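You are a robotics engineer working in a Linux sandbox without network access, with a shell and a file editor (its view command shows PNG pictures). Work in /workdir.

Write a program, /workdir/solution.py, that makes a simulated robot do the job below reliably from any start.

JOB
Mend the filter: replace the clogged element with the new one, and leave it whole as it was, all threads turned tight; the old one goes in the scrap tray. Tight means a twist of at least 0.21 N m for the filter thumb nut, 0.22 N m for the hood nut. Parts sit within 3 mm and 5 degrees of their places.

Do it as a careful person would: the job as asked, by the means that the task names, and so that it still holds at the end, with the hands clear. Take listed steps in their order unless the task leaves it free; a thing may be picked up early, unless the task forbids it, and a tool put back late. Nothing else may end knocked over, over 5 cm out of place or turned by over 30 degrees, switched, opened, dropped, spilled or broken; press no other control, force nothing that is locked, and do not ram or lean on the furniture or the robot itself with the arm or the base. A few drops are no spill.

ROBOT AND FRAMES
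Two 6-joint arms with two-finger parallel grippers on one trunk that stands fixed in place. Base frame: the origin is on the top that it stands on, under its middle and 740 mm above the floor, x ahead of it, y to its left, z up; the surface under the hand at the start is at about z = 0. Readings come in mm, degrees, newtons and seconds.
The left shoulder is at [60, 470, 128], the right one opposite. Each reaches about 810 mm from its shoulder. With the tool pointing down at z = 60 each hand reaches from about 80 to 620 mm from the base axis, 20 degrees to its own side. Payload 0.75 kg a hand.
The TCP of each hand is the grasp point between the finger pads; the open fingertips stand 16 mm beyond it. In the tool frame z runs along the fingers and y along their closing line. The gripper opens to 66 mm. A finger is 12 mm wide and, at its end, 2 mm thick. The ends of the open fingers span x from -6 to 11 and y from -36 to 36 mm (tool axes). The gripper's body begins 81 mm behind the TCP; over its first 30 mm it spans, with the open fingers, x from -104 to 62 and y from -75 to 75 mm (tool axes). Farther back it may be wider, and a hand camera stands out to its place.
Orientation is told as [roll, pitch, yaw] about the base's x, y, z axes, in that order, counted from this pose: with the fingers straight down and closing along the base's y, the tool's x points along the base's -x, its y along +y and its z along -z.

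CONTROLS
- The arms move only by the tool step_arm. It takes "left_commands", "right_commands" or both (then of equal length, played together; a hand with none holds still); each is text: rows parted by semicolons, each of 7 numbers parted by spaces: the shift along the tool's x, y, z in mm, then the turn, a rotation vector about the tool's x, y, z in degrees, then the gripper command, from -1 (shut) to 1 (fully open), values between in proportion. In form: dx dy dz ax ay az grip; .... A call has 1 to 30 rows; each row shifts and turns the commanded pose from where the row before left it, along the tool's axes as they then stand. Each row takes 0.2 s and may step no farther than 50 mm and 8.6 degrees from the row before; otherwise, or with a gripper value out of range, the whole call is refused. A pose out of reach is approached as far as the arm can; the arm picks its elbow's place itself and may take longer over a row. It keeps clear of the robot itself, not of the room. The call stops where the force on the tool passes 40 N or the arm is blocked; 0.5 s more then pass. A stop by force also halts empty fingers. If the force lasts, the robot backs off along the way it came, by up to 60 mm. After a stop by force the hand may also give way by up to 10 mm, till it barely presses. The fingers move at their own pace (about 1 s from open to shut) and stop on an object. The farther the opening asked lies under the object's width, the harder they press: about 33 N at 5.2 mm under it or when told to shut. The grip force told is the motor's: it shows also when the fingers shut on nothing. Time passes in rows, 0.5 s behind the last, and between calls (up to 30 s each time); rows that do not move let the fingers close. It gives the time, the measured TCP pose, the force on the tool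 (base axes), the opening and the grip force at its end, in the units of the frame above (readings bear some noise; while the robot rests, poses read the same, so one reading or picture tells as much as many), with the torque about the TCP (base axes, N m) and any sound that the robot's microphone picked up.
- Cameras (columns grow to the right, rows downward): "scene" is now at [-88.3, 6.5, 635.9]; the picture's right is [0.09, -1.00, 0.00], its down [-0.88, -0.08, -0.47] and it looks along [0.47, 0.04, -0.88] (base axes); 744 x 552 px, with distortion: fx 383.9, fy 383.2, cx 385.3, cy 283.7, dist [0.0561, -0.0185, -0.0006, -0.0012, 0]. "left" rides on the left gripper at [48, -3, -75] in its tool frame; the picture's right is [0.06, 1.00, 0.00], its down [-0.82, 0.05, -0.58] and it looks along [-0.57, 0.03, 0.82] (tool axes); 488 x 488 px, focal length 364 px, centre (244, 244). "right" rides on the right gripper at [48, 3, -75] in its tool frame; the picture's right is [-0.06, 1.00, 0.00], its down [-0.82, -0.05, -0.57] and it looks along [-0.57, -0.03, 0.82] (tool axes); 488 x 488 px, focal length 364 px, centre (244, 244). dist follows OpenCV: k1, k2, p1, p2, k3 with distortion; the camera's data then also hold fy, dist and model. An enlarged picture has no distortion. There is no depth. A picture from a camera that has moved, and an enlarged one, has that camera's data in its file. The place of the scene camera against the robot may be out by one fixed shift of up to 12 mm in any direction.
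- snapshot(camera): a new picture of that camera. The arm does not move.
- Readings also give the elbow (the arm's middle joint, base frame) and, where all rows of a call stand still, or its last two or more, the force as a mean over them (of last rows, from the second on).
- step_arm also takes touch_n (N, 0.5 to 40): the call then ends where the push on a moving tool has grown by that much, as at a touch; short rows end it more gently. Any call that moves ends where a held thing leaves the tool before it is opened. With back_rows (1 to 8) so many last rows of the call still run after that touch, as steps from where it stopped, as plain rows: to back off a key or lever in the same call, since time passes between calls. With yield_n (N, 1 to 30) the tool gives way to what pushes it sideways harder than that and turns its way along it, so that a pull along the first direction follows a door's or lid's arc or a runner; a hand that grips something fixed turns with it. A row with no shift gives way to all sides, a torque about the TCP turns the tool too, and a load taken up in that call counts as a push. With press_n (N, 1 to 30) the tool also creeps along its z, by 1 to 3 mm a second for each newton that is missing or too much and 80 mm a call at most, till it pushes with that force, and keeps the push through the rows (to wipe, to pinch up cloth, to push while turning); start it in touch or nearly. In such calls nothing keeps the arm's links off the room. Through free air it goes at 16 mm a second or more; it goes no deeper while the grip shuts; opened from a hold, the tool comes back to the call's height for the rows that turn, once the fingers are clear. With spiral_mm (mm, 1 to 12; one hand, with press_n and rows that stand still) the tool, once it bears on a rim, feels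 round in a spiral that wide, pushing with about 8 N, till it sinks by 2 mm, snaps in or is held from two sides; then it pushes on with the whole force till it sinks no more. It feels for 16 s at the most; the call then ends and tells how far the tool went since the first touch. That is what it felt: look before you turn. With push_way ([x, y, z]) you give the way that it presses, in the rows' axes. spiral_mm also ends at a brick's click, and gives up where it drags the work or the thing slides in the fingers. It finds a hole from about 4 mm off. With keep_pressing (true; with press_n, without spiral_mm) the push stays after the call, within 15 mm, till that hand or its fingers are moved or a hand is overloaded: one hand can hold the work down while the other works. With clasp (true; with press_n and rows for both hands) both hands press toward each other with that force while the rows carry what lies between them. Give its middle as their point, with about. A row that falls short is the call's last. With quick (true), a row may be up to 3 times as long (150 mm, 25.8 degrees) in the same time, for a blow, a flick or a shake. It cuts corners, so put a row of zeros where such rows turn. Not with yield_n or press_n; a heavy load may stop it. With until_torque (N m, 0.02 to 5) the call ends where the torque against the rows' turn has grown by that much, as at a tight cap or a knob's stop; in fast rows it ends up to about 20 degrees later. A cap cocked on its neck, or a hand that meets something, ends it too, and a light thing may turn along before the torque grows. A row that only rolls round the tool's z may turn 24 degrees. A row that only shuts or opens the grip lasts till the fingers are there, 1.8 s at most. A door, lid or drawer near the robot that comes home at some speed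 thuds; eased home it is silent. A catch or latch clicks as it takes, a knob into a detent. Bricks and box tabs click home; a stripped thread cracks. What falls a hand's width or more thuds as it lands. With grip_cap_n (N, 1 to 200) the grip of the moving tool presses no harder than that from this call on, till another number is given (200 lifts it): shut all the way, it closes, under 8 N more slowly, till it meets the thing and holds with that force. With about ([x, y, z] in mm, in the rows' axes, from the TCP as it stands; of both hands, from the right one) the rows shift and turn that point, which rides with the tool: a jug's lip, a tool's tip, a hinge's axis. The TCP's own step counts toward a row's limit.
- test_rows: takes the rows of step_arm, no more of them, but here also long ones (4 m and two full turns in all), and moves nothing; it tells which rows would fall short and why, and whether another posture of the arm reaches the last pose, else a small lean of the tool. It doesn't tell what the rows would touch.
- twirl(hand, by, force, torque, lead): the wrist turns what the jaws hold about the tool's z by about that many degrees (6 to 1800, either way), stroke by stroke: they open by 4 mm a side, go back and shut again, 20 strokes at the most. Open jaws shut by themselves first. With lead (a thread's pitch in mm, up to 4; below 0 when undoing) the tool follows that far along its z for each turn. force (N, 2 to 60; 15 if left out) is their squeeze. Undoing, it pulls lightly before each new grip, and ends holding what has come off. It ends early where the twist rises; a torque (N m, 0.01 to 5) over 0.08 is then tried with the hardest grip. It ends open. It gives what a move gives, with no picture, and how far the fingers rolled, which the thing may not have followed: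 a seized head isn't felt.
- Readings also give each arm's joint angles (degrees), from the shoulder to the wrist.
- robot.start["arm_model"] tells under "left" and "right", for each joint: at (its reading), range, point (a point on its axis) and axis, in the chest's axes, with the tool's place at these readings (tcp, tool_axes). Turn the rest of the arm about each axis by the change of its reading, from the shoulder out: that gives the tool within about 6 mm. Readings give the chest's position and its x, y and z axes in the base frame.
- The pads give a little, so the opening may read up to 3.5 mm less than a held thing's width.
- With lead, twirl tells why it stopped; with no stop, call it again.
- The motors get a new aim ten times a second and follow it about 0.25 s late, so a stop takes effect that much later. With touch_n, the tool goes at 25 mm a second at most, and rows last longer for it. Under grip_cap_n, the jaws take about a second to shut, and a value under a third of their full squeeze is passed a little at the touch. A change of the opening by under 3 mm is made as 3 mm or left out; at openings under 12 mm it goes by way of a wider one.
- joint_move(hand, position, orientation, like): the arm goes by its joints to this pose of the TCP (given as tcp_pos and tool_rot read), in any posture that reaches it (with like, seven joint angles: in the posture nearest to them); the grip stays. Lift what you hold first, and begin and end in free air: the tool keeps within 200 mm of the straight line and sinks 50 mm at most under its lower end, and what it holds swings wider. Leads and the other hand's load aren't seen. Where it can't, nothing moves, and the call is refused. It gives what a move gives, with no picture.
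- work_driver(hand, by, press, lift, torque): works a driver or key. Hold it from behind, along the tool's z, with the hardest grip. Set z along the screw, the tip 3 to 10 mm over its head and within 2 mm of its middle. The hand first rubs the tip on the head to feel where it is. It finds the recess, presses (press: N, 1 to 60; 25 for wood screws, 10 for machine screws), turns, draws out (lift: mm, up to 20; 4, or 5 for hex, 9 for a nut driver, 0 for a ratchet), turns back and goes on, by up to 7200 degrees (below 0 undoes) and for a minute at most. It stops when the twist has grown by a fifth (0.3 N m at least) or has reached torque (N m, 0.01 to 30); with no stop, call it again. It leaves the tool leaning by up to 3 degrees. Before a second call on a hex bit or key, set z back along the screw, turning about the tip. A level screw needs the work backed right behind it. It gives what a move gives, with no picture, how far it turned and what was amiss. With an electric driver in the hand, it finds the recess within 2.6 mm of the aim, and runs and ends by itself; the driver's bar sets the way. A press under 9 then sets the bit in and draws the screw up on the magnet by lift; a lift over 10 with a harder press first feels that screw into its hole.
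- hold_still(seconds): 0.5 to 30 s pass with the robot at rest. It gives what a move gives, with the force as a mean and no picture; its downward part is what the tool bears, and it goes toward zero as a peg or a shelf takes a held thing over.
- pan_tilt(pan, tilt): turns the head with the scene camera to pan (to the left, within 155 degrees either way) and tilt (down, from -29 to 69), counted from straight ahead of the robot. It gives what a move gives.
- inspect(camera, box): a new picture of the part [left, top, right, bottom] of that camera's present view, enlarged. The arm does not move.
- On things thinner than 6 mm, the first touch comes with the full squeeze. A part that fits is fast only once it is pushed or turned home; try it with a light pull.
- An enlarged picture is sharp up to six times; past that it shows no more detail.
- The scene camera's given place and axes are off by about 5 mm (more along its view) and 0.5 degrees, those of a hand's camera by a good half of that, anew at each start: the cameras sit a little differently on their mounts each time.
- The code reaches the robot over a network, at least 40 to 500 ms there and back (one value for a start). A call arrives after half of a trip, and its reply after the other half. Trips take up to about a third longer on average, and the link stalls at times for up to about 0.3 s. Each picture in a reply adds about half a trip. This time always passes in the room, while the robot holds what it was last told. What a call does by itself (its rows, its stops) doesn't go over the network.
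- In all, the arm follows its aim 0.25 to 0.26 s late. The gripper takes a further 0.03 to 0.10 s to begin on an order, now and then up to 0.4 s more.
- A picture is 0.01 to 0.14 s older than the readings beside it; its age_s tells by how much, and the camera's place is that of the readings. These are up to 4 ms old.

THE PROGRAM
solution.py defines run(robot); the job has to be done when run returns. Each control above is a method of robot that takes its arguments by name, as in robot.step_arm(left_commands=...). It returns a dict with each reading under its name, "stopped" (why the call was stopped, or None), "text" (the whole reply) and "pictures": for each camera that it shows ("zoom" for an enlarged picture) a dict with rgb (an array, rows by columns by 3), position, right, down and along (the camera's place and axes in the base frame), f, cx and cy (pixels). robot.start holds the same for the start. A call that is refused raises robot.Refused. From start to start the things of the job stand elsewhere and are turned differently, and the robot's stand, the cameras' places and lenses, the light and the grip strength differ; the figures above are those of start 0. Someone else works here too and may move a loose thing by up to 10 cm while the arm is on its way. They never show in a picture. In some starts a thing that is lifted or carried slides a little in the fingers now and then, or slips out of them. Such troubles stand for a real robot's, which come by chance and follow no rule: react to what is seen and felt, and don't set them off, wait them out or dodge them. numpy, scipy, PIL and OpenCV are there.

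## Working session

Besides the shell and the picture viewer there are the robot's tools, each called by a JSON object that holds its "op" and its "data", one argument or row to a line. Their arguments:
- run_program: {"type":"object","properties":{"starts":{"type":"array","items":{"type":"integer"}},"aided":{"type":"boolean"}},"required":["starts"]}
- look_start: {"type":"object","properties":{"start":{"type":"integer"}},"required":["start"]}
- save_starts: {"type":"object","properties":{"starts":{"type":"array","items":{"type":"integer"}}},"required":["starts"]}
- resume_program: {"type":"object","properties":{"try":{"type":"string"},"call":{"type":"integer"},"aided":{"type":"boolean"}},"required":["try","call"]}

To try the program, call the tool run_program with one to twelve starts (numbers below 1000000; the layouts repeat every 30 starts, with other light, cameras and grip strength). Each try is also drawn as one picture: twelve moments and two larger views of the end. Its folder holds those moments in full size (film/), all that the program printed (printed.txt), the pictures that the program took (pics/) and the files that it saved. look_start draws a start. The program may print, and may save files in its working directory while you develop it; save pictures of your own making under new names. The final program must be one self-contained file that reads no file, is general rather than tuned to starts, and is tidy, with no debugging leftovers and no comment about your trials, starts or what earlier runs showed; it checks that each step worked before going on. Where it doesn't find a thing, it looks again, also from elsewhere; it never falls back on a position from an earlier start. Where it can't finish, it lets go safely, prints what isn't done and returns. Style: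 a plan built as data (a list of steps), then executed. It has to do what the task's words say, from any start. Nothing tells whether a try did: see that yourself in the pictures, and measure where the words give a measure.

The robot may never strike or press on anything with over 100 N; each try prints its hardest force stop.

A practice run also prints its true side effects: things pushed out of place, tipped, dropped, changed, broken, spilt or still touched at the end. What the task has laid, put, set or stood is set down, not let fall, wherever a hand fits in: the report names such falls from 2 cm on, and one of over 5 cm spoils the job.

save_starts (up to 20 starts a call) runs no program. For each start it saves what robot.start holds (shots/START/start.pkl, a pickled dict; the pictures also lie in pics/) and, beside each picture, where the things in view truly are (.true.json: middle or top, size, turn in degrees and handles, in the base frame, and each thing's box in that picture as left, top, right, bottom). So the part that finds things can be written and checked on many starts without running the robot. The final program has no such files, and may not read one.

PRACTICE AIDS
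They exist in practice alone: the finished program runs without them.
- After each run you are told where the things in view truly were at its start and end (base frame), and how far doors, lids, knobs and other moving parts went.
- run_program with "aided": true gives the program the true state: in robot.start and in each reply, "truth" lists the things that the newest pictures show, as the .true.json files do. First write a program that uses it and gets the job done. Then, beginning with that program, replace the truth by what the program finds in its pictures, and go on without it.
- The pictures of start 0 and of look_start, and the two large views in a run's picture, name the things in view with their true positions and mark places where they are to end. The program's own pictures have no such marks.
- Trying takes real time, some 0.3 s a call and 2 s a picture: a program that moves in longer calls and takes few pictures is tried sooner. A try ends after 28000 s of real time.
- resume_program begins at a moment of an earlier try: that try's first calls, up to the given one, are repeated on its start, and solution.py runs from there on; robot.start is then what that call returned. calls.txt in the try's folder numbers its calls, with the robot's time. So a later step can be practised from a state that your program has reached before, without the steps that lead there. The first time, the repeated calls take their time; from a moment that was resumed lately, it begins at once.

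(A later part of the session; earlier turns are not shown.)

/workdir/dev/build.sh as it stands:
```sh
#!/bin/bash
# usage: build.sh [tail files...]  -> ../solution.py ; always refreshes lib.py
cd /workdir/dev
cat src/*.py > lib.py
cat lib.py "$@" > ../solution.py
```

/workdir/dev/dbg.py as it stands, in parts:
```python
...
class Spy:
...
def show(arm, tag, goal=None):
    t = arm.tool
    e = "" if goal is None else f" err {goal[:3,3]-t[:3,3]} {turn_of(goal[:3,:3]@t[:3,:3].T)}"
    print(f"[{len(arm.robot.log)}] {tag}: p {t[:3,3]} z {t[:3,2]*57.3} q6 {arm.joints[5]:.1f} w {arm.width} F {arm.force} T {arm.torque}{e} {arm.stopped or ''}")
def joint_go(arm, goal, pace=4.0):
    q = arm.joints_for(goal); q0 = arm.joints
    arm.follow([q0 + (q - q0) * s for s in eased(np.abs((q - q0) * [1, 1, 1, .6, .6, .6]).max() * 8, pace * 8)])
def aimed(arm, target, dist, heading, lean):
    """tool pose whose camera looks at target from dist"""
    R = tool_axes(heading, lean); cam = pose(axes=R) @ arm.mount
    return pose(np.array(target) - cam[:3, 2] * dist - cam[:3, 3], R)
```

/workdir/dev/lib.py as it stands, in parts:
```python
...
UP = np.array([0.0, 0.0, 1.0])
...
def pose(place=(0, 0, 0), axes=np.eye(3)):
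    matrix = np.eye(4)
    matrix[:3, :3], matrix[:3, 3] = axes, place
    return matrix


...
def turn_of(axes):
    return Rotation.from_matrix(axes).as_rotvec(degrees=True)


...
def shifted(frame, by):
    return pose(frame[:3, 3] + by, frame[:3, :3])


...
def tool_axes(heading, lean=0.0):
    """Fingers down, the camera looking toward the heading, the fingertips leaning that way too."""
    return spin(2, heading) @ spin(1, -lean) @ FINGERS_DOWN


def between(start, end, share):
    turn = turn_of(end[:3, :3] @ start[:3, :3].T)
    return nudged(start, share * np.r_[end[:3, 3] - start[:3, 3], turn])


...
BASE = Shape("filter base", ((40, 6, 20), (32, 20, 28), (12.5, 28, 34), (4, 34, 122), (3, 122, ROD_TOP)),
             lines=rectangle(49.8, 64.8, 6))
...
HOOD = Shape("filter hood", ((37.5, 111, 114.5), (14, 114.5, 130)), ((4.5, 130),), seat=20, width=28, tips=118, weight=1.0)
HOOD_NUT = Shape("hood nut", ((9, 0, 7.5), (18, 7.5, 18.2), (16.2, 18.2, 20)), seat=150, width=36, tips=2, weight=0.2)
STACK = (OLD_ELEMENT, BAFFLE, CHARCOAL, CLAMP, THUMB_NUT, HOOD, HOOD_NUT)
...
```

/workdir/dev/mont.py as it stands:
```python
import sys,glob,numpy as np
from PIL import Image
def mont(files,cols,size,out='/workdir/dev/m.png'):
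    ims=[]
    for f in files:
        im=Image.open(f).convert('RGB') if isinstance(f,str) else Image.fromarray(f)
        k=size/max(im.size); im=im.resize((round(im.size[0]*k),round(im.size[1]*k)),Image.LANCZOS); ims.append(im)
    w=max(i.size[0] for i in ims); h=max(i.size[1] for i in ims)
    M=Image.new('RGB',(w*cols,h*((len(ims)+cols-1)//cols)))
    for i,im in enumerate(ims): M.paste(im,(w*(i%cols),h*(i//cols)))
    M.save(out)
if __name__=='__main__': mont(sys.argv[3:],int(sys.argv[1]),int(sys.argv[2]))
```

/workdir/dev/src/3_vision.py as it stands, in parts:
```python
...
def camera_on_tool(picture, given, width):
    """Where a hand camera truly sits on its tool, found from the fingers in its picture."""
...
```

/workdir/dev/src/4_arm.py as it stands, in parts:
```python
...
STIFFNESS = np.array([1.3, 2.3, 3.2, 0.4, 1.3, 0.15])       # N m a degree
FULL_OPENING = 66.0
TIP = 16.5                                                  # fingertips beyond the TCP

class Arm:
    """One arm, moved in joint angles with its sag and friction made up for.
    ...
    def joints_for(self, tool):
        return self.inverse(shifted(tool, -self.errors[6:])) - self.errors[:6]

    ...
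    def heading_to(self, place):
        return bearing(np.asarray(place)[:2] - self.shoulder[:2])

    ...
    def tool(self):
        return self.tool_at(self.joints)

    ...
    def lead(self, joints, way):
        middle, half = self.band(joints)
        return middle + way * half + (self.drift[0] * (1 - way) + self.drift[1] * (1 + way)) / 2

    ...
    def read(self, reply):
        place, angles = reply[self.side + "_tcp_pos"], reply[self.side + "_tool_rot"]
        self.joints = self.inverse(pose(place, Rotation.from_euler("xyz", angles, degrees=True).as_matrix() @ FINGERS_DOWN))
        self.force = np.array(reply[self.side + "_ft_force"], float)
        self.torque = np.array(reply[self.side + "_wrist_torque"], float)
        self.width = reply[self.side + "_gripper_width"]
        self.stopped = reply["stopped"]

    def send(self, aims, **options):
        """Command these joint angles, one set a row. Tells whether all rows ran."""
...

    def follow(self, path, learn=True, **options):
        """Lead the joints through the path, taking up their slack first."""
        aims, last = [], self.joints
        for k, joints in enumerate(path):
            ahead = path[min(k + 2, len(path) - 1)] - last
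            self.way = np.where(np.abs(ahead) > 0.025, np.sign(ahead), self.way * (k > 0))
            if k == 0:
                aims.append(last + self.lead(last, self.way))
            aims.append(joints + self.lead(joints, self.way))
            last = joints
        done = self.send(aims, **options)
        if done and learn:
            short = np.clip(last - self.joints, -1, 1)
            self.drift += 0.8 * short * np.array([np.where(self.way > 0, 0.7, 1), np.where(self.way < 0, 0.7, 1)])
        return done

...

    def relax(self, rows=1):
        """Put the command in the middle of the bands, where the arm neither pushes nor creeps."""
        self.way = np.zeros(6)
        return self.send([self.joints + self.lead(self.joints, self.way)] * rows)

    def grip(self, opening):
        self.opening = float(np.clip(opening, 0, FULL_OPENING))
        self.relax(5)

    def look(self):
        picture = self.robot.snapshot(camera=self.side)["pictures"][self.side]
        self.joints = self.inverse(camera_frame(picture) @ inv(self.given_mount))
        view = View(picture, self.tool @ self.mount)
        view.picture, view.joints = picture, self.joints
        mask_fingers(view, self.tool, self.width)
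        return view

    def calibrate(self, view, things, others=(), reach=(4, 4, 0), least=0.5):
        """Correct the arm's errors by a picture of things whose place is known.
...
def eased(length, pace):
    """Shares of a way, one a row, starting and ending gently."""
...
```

View /workdir/dev/m.png

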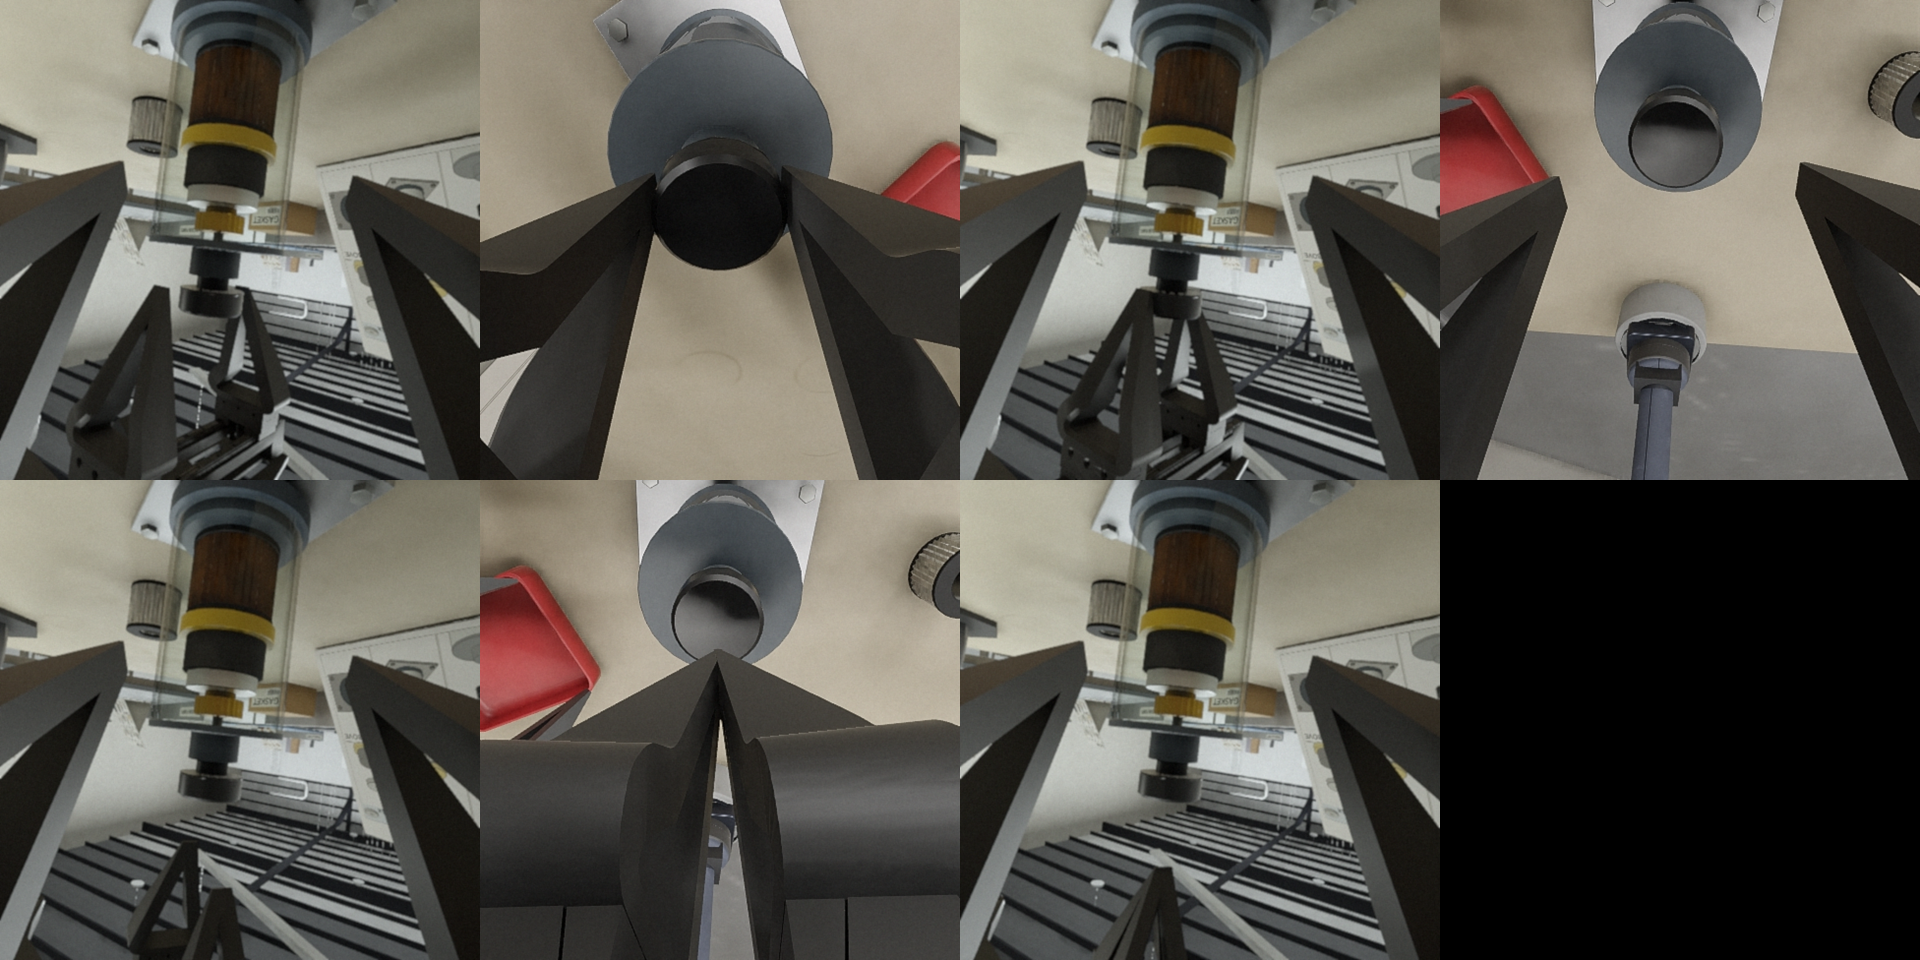

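```bash
cd /workdir/dev; python3 - <<'E'
s=open('src/4_arm.py').read()
old=s[s.index('    def follow('):s.index('    def relax(')]
new='''    def learn(self, moving):
        """Joints that have just been moving rest at the end of their band: note where that is."""
        short = np.clip(self.aim - self.joints - self.lead(self.joints, self.way), -1, 1) * moving
        self.drift += short * np.array([np.where(self.way > 0, 0.7, 1), np.where(self.way < 0, 0.7, 1)])

    def follow(self, path, **options):
        """Lead the joints through the path, taking up their slack first. Tells whether all rows ran."""
        aims, last = [], self.joints
        for k, joints in enumerate(path):
            ahead = path[min(k + 2, len(path) - 1)] - last
            self.way = np.where(np.abs(ahead) > 0.025, np.sign(ahead), self.way)
            if k == 0:
                aims.append(last + self.lead(last, 0.8 * self.way))
            aims.append(joints + self.lead(joints, self.way))
            last = joints
        return self.send(aims, **options)

    def travel(self, path):
        """Follow the path through free air, and stop just short of its end."""
        before = self.joints
        back = path[-1] - path[max(len(path) - 4, 0)]
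        done = self.follow(path[:-1] + [path[-1] - np.clip(back, -FINE, FINE)])
        if done:
            self.learn(np.abs(self.joints - before) > 0.3)
        return done

    def line(self, goal, pace):
        """Joint angles along the straight way to the goal, pace a row at most, eased at both ends."""
        start = self.tool
        length = max(norm(goal[:3, 3] - start[:3, 3]), 2 * norm(turn_of(goal[:3, :3] @ start[:3, :3].T)))
        return [self.joints_for(between(start, goal, share)) for share in eased(length, pace)]

    def miss(self, goal):
        """How far the tool is from the goal, a degree counting as two millimetres."""
        step = inv(self.tool) @ goal
        return max(norm(step[:3, 3]), 2 * norm(turn_of(step[:3, :3])[:2]))

    def close_in(self, goal, within):
        """Creep up on a near goal; a joint that turns round takes up less than its slack, so as not to overshoot."""
        for _ in range(10):
            before = self.joints
            error = self.joints_for(goal) - before
            error[np.abs(error) < 0.4 * within * FINE] = 0
            if self.miss(goal) < within or not error.any():
                break
            turning = (error != 0) & (np.sign(error) != self.way)
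            self.way = np.where(turning, np.sign(error), self.way)
            if not self.send([error + np.where(turning, before + self.lead(before, 0.8 * self.way), self.aim)]):
                return False
            self.learn((self.joints - before) * self.way > 0.05)
        return True

    def go(self, goal, pace=8.0, within=0.7):
        """Go straight to the goal through free air."""
        return (self.miss(goal) < 4 or self.travel(self.line(goal, pace))) and self.close_in(goal, within)

'''
s=s.replace(old,new)
s=s.replace("FULL_OPENING = 66.0\n","FINE = np.array([0.11, 0.11, 0.15, 0.28, 0.28, 1.0])        # degrees that move the tool by about 1 mm\nFULL_OPENING = 66.0\n")
open('src/4_arm.py','w').write(s)
s=open('dbg.py').read()
s=s.replace("    arm.follow([q0","    arm.travel([q0")
s+='''def tr(robot, name):
    t = robot.truth[name]; return f"{name} {t['centre']} yaw {t['yaw']} tilt {t['tilt']}"
def setup(robot, side="right"):
    R, L = Arm(robot, "right"), Arm(robot, "left")
    F = np.r_[robot.truth["hood nut"]["centre"][:2], 0]
    things = [(BASE, pose(F))] + [(s, pose(F + s.seat * UP)) for s in (HOOD, HOOD_NUT)]
    inner = [(s, pose(F + s.seat * UP)) for s in STACK[:5]]
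    for A in (L, R):
        joint_go(A, pose((300, -470 * A.mirror, 250), tool_axes(0, 0))); A.relax()
        v = A.look()
        A.mount, share = camera_on_tool(v.picture, A.given_mount, A.width)
    for A in (L, R):
        h = A.heading_to(F); first = True
        for dh, lean, dist, z in ((0, 0, 260, 100), (45, 0, 240, 100), (-45, 0, 240, 100), (0, 25, 250, 100)):
            joint_go(A, aimed(A, F + z * UP, dist, h + dh, lean)); A.relax()
            share = A.calibrate(A.look(), things, inner, (30, 30, 0) if first else (4, 4, 0), 0.3); first = False
            print("cal", A.side, round(share, 2), A.errors)
        if A is L:
            joint_go(L, aimed(L, F + 140 * UP, 260, L.heading_to(F), 42)); L.relax()
    return R, L, F, things, inner
'''
open('dbg.py','w').write(s)
E
cat > x2.py <<'E'
def run(robot):
    robot = Spy(robot)
    A, L, F, things, inner = setup(robot)
    h = A.heading_to(F)
    g = pose(F + 205 * UP, tool_axes(h)); joint_go(A, g); A.go(g); show(A, "above", g)
    v = A.look(); print("cal", A.calibrate(v, things, inner, least=0.3), A.errors)
    for dh in (-150, 0, -150):
        for z in (200, 168.5):
            g = pose(F + z * UP, tool_axes(h + dh))
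            if z == 200: joint_go(A, g)
            A.go(g, 5); show(A, "at", g)
    A.grip(0); show(A, "shut", g); L.look(); print(tr(robot, "hood nut"))
    def roll(to, step):
        n = int(abs(to - A.aim[5]) / step) + 1
        a = A.aim.copy(); aims = [np.r_[a[:5], v] for v in np.linspace(a[5], to, n + 1)[1:]]
        A.send(aims)
    for k in range(12):
        roll(A.aim[5] - 3, 3); print("  lag", round(A.aim[5], 2), round(A.joints[5], 2), A.torque[2])
    L.look(); print(tr(robot, "hood nut"))
    for k in range(8):
        roll(-150, 8); show(A, "turned"); L.look(); print(tr(robot, "hood nut"))
        z0 = A.tool[2, 3]
        A.follow(A.line(shifted(A.tool, 8 * UP), 3)); show(A, "pull"); L.look(); print(tr(robot, "hood nut"))
        if A.tool[2, 3] > z0 + 5: break
        A.grip(48); roll(150, 8); show(A, "back")
        g = pose(F + (robot.truth["hood nut"]["centre"][2] + 8.5) * UP, tool_axes(h - 150)); A.go(g); show(A, "again", g)
        A.grip(0); show(A, "shut", g)
    A.go(shifted(A.tool, 25 * UP), 4); show(A, "up"); A.relax(); A.look(); L.look()
    robot.inspect(camera="left", box=[144, 170, 344, 370])
    pickle.dump(robot.log, open("log.pkl", "wb"))
E
./build.sh dbg.py x2.py; python3 -c "import sys; sys.path.insert(0,'..'); import solution"
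```

```text
(no output)
```

{"op": "run_program", "data": {
  "starts": [0],
  "aided": true
}}

```text
start 0: the program ran to its end; ended at 449 s after 227 calls; force stops 0; side effects: none; picture: runs/011_start0/film.png
truly, at the start (base frame, mm): new element middle [269.0, -170.0, 23.0], turned -55.0 degrees; baffle disc middle [270.0, 0.0, 78.0], turned -90.0 degrees; charcoal cartridge middle [270.0, 0.0, 92.0], turned -90.0 degrees; filter hood middle [270.0, 0.0, 85.0], turned -90.0 degrees; hood nut middle [270.0, 0.0, 160.0], turned -90.0 degrees; clogged element middle [270.0, 0.0, 51.0], turned -90.0 degrees; scrap tray top [167.0, 188.0, 4.0], turned -63.0 degrees; scrap tray middle [167.0, 188.0, 15.0], turned -63.0 degrees; filter leaflet middle [611.0, -2.0, 133.0], turned -93.0 degrees
truly, at the end (base frame, mm): 
0.13] [-0.1   0.07  0.12] 
[181] turned: p [270.5   -0.29 173.19] z [  0.29   0.28 -57.3 ] q6 -149.4 w 34.0 F [3.4 9.4 0.7] T [-0.23  0.1  -0.03] 
hood nut [270.0, 0.0, 165.0] yaw -103.0 tilt 0
[183] pull: p [270.49  -0.17 173.29] z [  0.24  -0.01 -57.3 ] q6 -149.5 w 34.0 F [-10.6 -23.8 -10.7] T [ 0.56 -0.24 -0.03] 
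hood nut [270.0, 0.0, 165.0] yaw -104.0 tilt 0
[187] back: p [270.2   -0.98 172.98] z [  0.21  -0.19 -57.3 ] q6 149.5 w 48.1 F [-0.5 -0.5 -3.3] T [ 0.17 -0.04  0.04] 
[188] again: p [269.79  -0.38 172.98] z [  0.18   0.04 -57.3 ] q6 150.2 w 48.1 F [0.7 2.9 2.5] T [-0.06  0.04  0.02] err [0.21 0.38 0.52] [-0.04  0.18  0.83] 
[189] shut: p [269.49  -0.28 172.78] z [  0.18   0.04 -57.3 ] q6 150.2 w 34.0 F [ 8.5 16.5  6.4] T [-0.24  0.12  0.01] err [0.51 0.28 0.72] [-0.04  0.18  0.82] 
[191] turned: p [270.1   -0.89 173.6 ] z [  0.34   0.2  -57.3 ] q6 -149.3 w 34.0 F [ 6.9 14.   4.2] T [-0.42  0.13  0.01] 
hood nut [270.0, 0.0, 166.0] yaw -164.0 tilt 0
[193] pull: p [269.4   -1.69 178.59] z [  0.31   0.07 -57.3 ] q6 -148.9 w 34.0 F [ -9.1 -20.   -8.5] T [ 0.32 -0.21  0.  ] 
hood nut [269.0, -2.0, 171.0] yaw -164.0 tilt 0
[197] back: p [268.31  -2.5  177.56] z [  0.19  -0.08 -57.3 ] q6 149.7 w 48.1 F [ 1.4  2.9 -1.9] T [ 0.33 -0.08  0.01] 
[203] again: p [269.98   0.12 173.86] z [ -0.02   0.08 -57.3 ] q6 149.3 w 48.1 F [13.3 24.3  8.2] T [-0.3   0.19  0.08] err [ 0.02 -0.12  0.64] [-0.08 -0.02 -0.06] 
[204] shut: p [269.48   0.53 173.77] z [  0.07   0.09 -57.3 ] q6 149.3 w 34.3 F [1.2 3.3 3.1] T [-0.3   0.14  0.02] err [ 0.52 -0.53  0.73] [-0.09  0.07 -0.17] 
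[206] turned: p [270.78   0.31 175.78] z [  0.14   0.66 -57.3 ] q6 -149.5 w 29.0 F [-2.9 -6.1 -2. ] T [ 0.12 -0.11 -0.02] 
hood nut [260.0, -7.0, 168.0] yaw 93.0 tilt 0
[208] pull: p [271.37   1.04 176.59] z [  0.14   0.29 -57.3 ] q6 -149.6 w 29.0 F [ -7.1 -19.4  -7.9] T [ 0.42 -0.1  -0.01] 
hood nut [261.0, -6.0, 169.0] yaw 93.0 tilt 1
[212] back: p [271.36   1.74 177.  ] z [  0.13   0.52 -57.3 ] q6 149.8 w 47.8 F [ -7.1 -15.7  -7.8] T [ 0.33 -0.19  0.  ] 
[221] again: p [269.98  -0.18 178.15] z [ -0.13   0.07 -57.3 ] q6 149.3 w 47.8 F [11.8 25.   6.2] T [-0.23  0.18  0.01] err [ 0.02  0.18 -0.65] [-0.07 -0.13 -0.03] 
[222] shut: p [270.09  -1.09 178.28] z [  0.17   0.11 -57.3 ] q6 149.4 w 0.0 F [2.9 6.3 2.4] T [-0.12  0.19  0.02] err [-0.09  1.09 -0.78] [-0.11  0.17  0.05] 
[223] up: p [270.4   -1.33 203.53] z [  0.33   0.24 -57.3 ] q6 149.3 w 0.0 F [-11.6 -25.1 -11.3] T [ 0.32 -0.22 -0.01]
```

```bash
cd /workdir/runs/011_start0; head -62 printed.txt | cut -c1-200; grep '^hood nut' printed.txt | tr '\n' ';'; python3 ../../dev/mont.py 4 480 $(ls pics/*.png | tail -8)
```

```text
cal left 0.69 [-0.35 -0.01  0.09  1.14  2.02  0.21  8.02  3.48  2.49]
cal left 0.64 [ 0.19  0.54 -0.05  0.96  1.63  0.6   9.42  6.77  5.76]
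cal left 0.74 [ 0.41  0.81 -0.19  1.06  1.56  0.9  11.38  8.34  7.06]
cal left 0.64 [ 0.31 -0.12 -0.54  1.04  2.86  0.73 12.46  3.42 -2.16]
cal right 0.76 [ 0.21 -0.16 -0.12 -1.8  -1.14 -0.1  -6.18 -0.34 -0.73]
cal right 0.76 [ 0.78 -0.02 -0.08 -1.78 -1.24  0.61 -2.11 -2.01  0.34]
cal right 0.72 [ 0.86  0.31 -0.19 -1.88 -1.49  0.67 -2.82 -3.51  2.32]
cal right 0.78 [ 0.84 -0.31  0.23 -1.92 -1.24  0.57 -1.89 -0.53 -0.54]
[40] above: p [270.17   0.38 204.76] z [ -0.02   0.02 -57.3 ] q6 -0.3 w 66.0 F [-12.1 -26.1 -12.5] T [ 0.36 -0.2  -0.01] err [-0.17 -0.38  0.24] [-0.02 -0.02  0.44] 
cal 0.7661691542288557 [ 0.74 -0.4   0.35 -1.88 -1.28  0.44 -2.17  0.1  -0.48]
[45] at: p [270.08  -0.31 199.87] z [ -0.13  -0.12 -57.3 ] q6 149.2 w 66.0 F [ -8.  -19.1  -6.8] T [0.24 0.01 0.04] err [-0.08  0.31  0.13] [ 0.12 -0.13 -0.06] 
[52] at: p [269.4   -0.18 168.46] z [  0.1  -0.1 -57.3] q6 149.6 w 66.0 F [-1.3 -1.   0.9] T [0.2  0.02 0.03] err [0.6  0.18 0.04] [0.1 0.1 0.2] 
[60] at: p [269.88  -0.21 200.57] z [ -0.13   0.06 -57.3 ] q6 -0.5 w 66.0 F [-1.  -4.7 -9.9] T [ 0.33 -0.23 -0.07] err [ 0.12  0.21 -0.57] [-0.06 -0.13  0.16] 
[67] at: p [269.7    0.41 168.05] z [ -0.02   0.23 -57.3 ] q6 -0.5 w 66.0 F [ 6.6 12.7  6.5] T [-0.32  0.23  0.03] err [ 0.3  -0.41  0.45] [-0.23 -0.02  0.11] 
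[80] at: p [270.47   0.2  204.13] z [  0.23   0.22 -57.3 ] q6 149.3 w 66.0 F [-11.1 -24.6 -11.7] T [ 0.4  -0.1  -0.04] err [-0.47 -0.2  -4.13] [-0.22  0.23 -0.05] 
[91] at: p [269.71  -0.59 169.06] z [  0.08   0.09 -57.3 ] q6 149.3 w 66.0 F [0.  1.3 3.4] T [-0.29  0.12 -0.01] err [ 0.29  0.59 -0.56] [-0.09  0.08 -0.  ] 
[92] shut: p [269.62  -1.5  168.74] z [  0.    -0.12 -57.3 ] q6 149.3 w 34.7 F [11.3 23.2 10.2] T [-0.35  0.35  0.03] err [ 0.38  1.5  -0.24] [0.12 0.   0.  ] 
hood nut [270.0, 0.0, 160.0] yaw -90.0 tilt 0
  lag 146.39 146.8 -0.05
  lag 143.39 143.62 -0.07
  lag 140.39 140.71 -0.04
  lag 137.39 137.78 -0.04
  lag 134.39 134.58 -0.08
  lag 131.39 131.7 -0.06
  lag 128.39 128.75 -0.06
  lag 125.39 125.65 -0.07
  lag 122.39 122.62 -0.08
  lag 119.39 119.46 -0.02
  lag 116.39 116.74 -0.1
  lag 113.39 113.64 -0.11
hood nut [270.0, 0.0, 160.0] yaw -55.0 tilt 0
[108] turned: p [268.91  -1.2  169.86] z [  0.1    0.02 -57.3 ] q6 -149.5 w 34.5 F [-1.1 -2.8 -0.4] T [ 0.5  -0.25 -0.04] 
hood nut [270.0, 0.0, 161.0] yaw -152.0 tilt 0
[110] pull: p [269.    -1.08 170.01] z [ -0.3   -0.64 -57.3 ] q6 -149.7 w 34.5 F [ -8.7 -19.5 -10.8] T [ 0.75 -0.05  0.02] 
hood nut [270.0, 0.0, 161.0] yaw -153.0 tilt 0
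[114] back: p [268.22  -2.79 169.46] z [ -0.51  -0.98 -57.29] q6 149.4 w 47.6 F [3.6 7.6 3.1] T [-0.07  0.06  0.01] 
[118] again: p [270.29   0.22 170.08] z [  0.18   0.11 -57.3 ] q6 149.5 w 47.6 F [ -6.4 -14.6  -5.2] T [ 0.37 -0.12 -0.02] err [-0.29 -0.22 -0.58] [-0.11  0.18  0.11] 
[119] shut: p [269.19   0.62 169.97] z [  0.08   0.09 -57.3 ] q6 149.4 w 34.3 F [1.5 3.5 0.1] T [-0.17  0.43 -0.06] err [ 0.81 -0.62 -0.47] [-0.09  0.08 -0.09] 
[121] turned: p [270.5   -0.08 171.  ] z [  0.34   0.19 -57.3 ] q6 -149.5 w 34.3 F [4.1 9.5 3.5] T [-0.29  0.04 -0.08] 
hood nut [270.0, 0.0, 162.0] yaw 145.0 tilt 0
[123] pull: p [270.49   0.05 171.16] z [  0.    -0.55 -57.3 ] q6 -149.7 w 34.3 F [-10.1 -24.4 -11.5] T [ 0.7  -0.13  0.02] 
hood nut [270.0, 0.0, 162.0] yaw 145.0 tilt 0
[127] back: p [270.29  -0.46 171.16] z [  0.05  -0.6  -57.3 ] q6 149.6 w 48.1 F [ 1.3 -0.1 -2. ] T [-0.1   0.04  0.04] 
[129] again: p [269.79   0.21 170.83] z [ -0.23   0.16 -57.3 ] q6 149.5 w 48.1 F [11.6 26.8  7.2] T [-0.37  0.09  0.  ] err [ 0.21 -0.21 -0.33] [-0.16 -0.23  0.22] 
[130] shut: p [269.49  -0.1  170.41] z [ -0.33   0.14 -57.3 ] q6 149.3 w 34.0 F [ 5.5 11.5  2.2] T [-0.29  0.25  0.07] err [0.51 0.1  0.09] [-0.14 -0.33  0.01] 
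[132] turned: p [270.3   -0.09 171.27] z [  0.07   0.24 -57.3 ] q6 -149.6 w 34.0 F [ 4.3  9.2 -0.2] T [-0.14 -0.24 -0.09] 
hood nut [270.0, 0.0, 163.0] yaw 83.0 tilt 0
[134] pull: p [270.39   0.04 171.33] z [ -0.19  -0.45 -57.3 ] q6 -149.8 w 34.0 F [-10.7 -22.1 -11.1] T [ 0.77 -0.05 -0.02] 
hood nut [270.0, 0.0, 163.0] yaw 83.0 tilt 0
[138] back: p [270.1   -1.07 169.22] z [ -0.23  -0.76 -57.29] q6 149.2 w 48.1 F [-1.8 -3.1 -4.8] T [ 0.31 -0.18  0.01] 
[140] again: p [269.89   0.02 171.45] z [ -0.03   0.09 -57.3 ] q6 149.6 w 48.1 F [12.4 27.4  7.4] T [-0.4   0.09 -0.01] err [ 0.11 -0.02  0.05] [-0.09 -0.03  0.32] 
[141] shut: p [269.39   0.01 171.45] z [ -0.03   0.18 -57.3 ] q6 149.4 w 34.0 F [4.2 9.6 1.3] T [-0.19  0.22 -0.01] err [ 0.61 -0.01  0.05] [-0.18 -0.03  0.01] 
[143] turned: p [270.1   -0.49 172.18] z [  0.2    0.21 -57.3 ] q6 -149.6 w 34.0 F [ 0.2 -0.1  0.2] T [-0.08  0.12  0.  ] 
hood nut [270.0, 0.0, 163.0] yaw 21.0 tilt 0
[145] pull: p [270.09  -0.38 172.26] z [  0.08  -0.13 -57.3 ] q6 -149.8 w 34.0 F [ -8.8 -20.5 -11.1] T [ 0.76 -0.03  0.01] 
hood nut [270.0, 0.0, 163.0] yaw 21.0 tilt 0
[149] back: p [269.71  -1.68 170.75] z [  0.04  -0.51 -57.3 ] q6 149.4 w 48.1 F [ 4.2 11.3  3. ] T [-0.26  0.09  0.04] 
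[159] again: p [270.39   0.02 171.57] z [  0.08   0.09 -57.3 ] q6 149.2 w 48.1 F [-5.1 -8.8 -2.3] T [ 0.22 -0.16 -0.02] err [-0.39 -0.02 -0.07] [-0.09  0.08 -0.08] 
[160] shut: p [269.59  -0.39 171.63] z [ -0.22   0.05 -57.3 ] q6 149.1 w 33.8 F [ -7.2 -13.7  -3.8] T [ 0.31 -0.25 -0.03] err [ 0.41  0.39 -0.13] [-0.05 -0.22 -0.18] 
[162] turned: p [269.89  -0.59 172.74] z [ -0.12  -0.03 -57.3 ] q6 -149.9 w 33.8 F [-12.2 -22.3 -10.7] T [ 0.12 -0.38 -0.07] 
hood nut [270.0, 0.0, 164.0] yaw -41.0 tilt 0
[164] pull: p [269.98  -0.37 172.69] z [ -0.49  -0.55 -57.3 ] q6 -150.0 w 33.8 F [-13.1 -25.2 -11.1] T [ 0.63 -0.16  0.03] 
hood nut [270.0, 0.0, 160.0] yaw -90.0 tilt 0;hood nut [270.0, 0.0, 160.0] yaw -55.0 tilt 0;hood nut [270.0, 0.0, 161.0] yaw -152.0 tilt 0;hood nut [270.0, 0.0, 161.0] yaw -153.0 tilt 0;hood nut [270.0, 0.0, 162.0] yaw 145.0 tilt 0;hood nut [270.0, 0.0, 162.0] yaw 145.0 tilt 0;hood nut [270.0, 0.0, 163.0] yaw 83.0 tilt 0;hood nut [270.0, 0.0, 163.0] yaw 83.0 tilt 0;hood nut [270.0, 0.0, 163.0] yaw 21.0 tilt 0;hood nut [270.0, 0.0, 163.0] yaw 21.0 tilt 0;hood nut [270.0, 0.0, 164.0] yaw -41.0 tilt 0;hood nut [270.0, 0.0, 164.0] yaw -41.0 tilt 0;hood nut [270.0, 0.0, 165.0] yaw -103.0 tilt 0;hood nut [270.0, 0.0, 165.0] yaw -104.0 tilt 0;hood nut [270.0, 0.0, 166.0] yaw -164.0 tilt 0;hood nut [269.0, -2.0, 171.0] yaw -164.0 tilt 0;hood nut [260.0, -7.0, 168.0] yaw 93.0 tilt 0;hood nut [261.0, -6.0, 169.0] yaw 93.0 tilt 1;
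```

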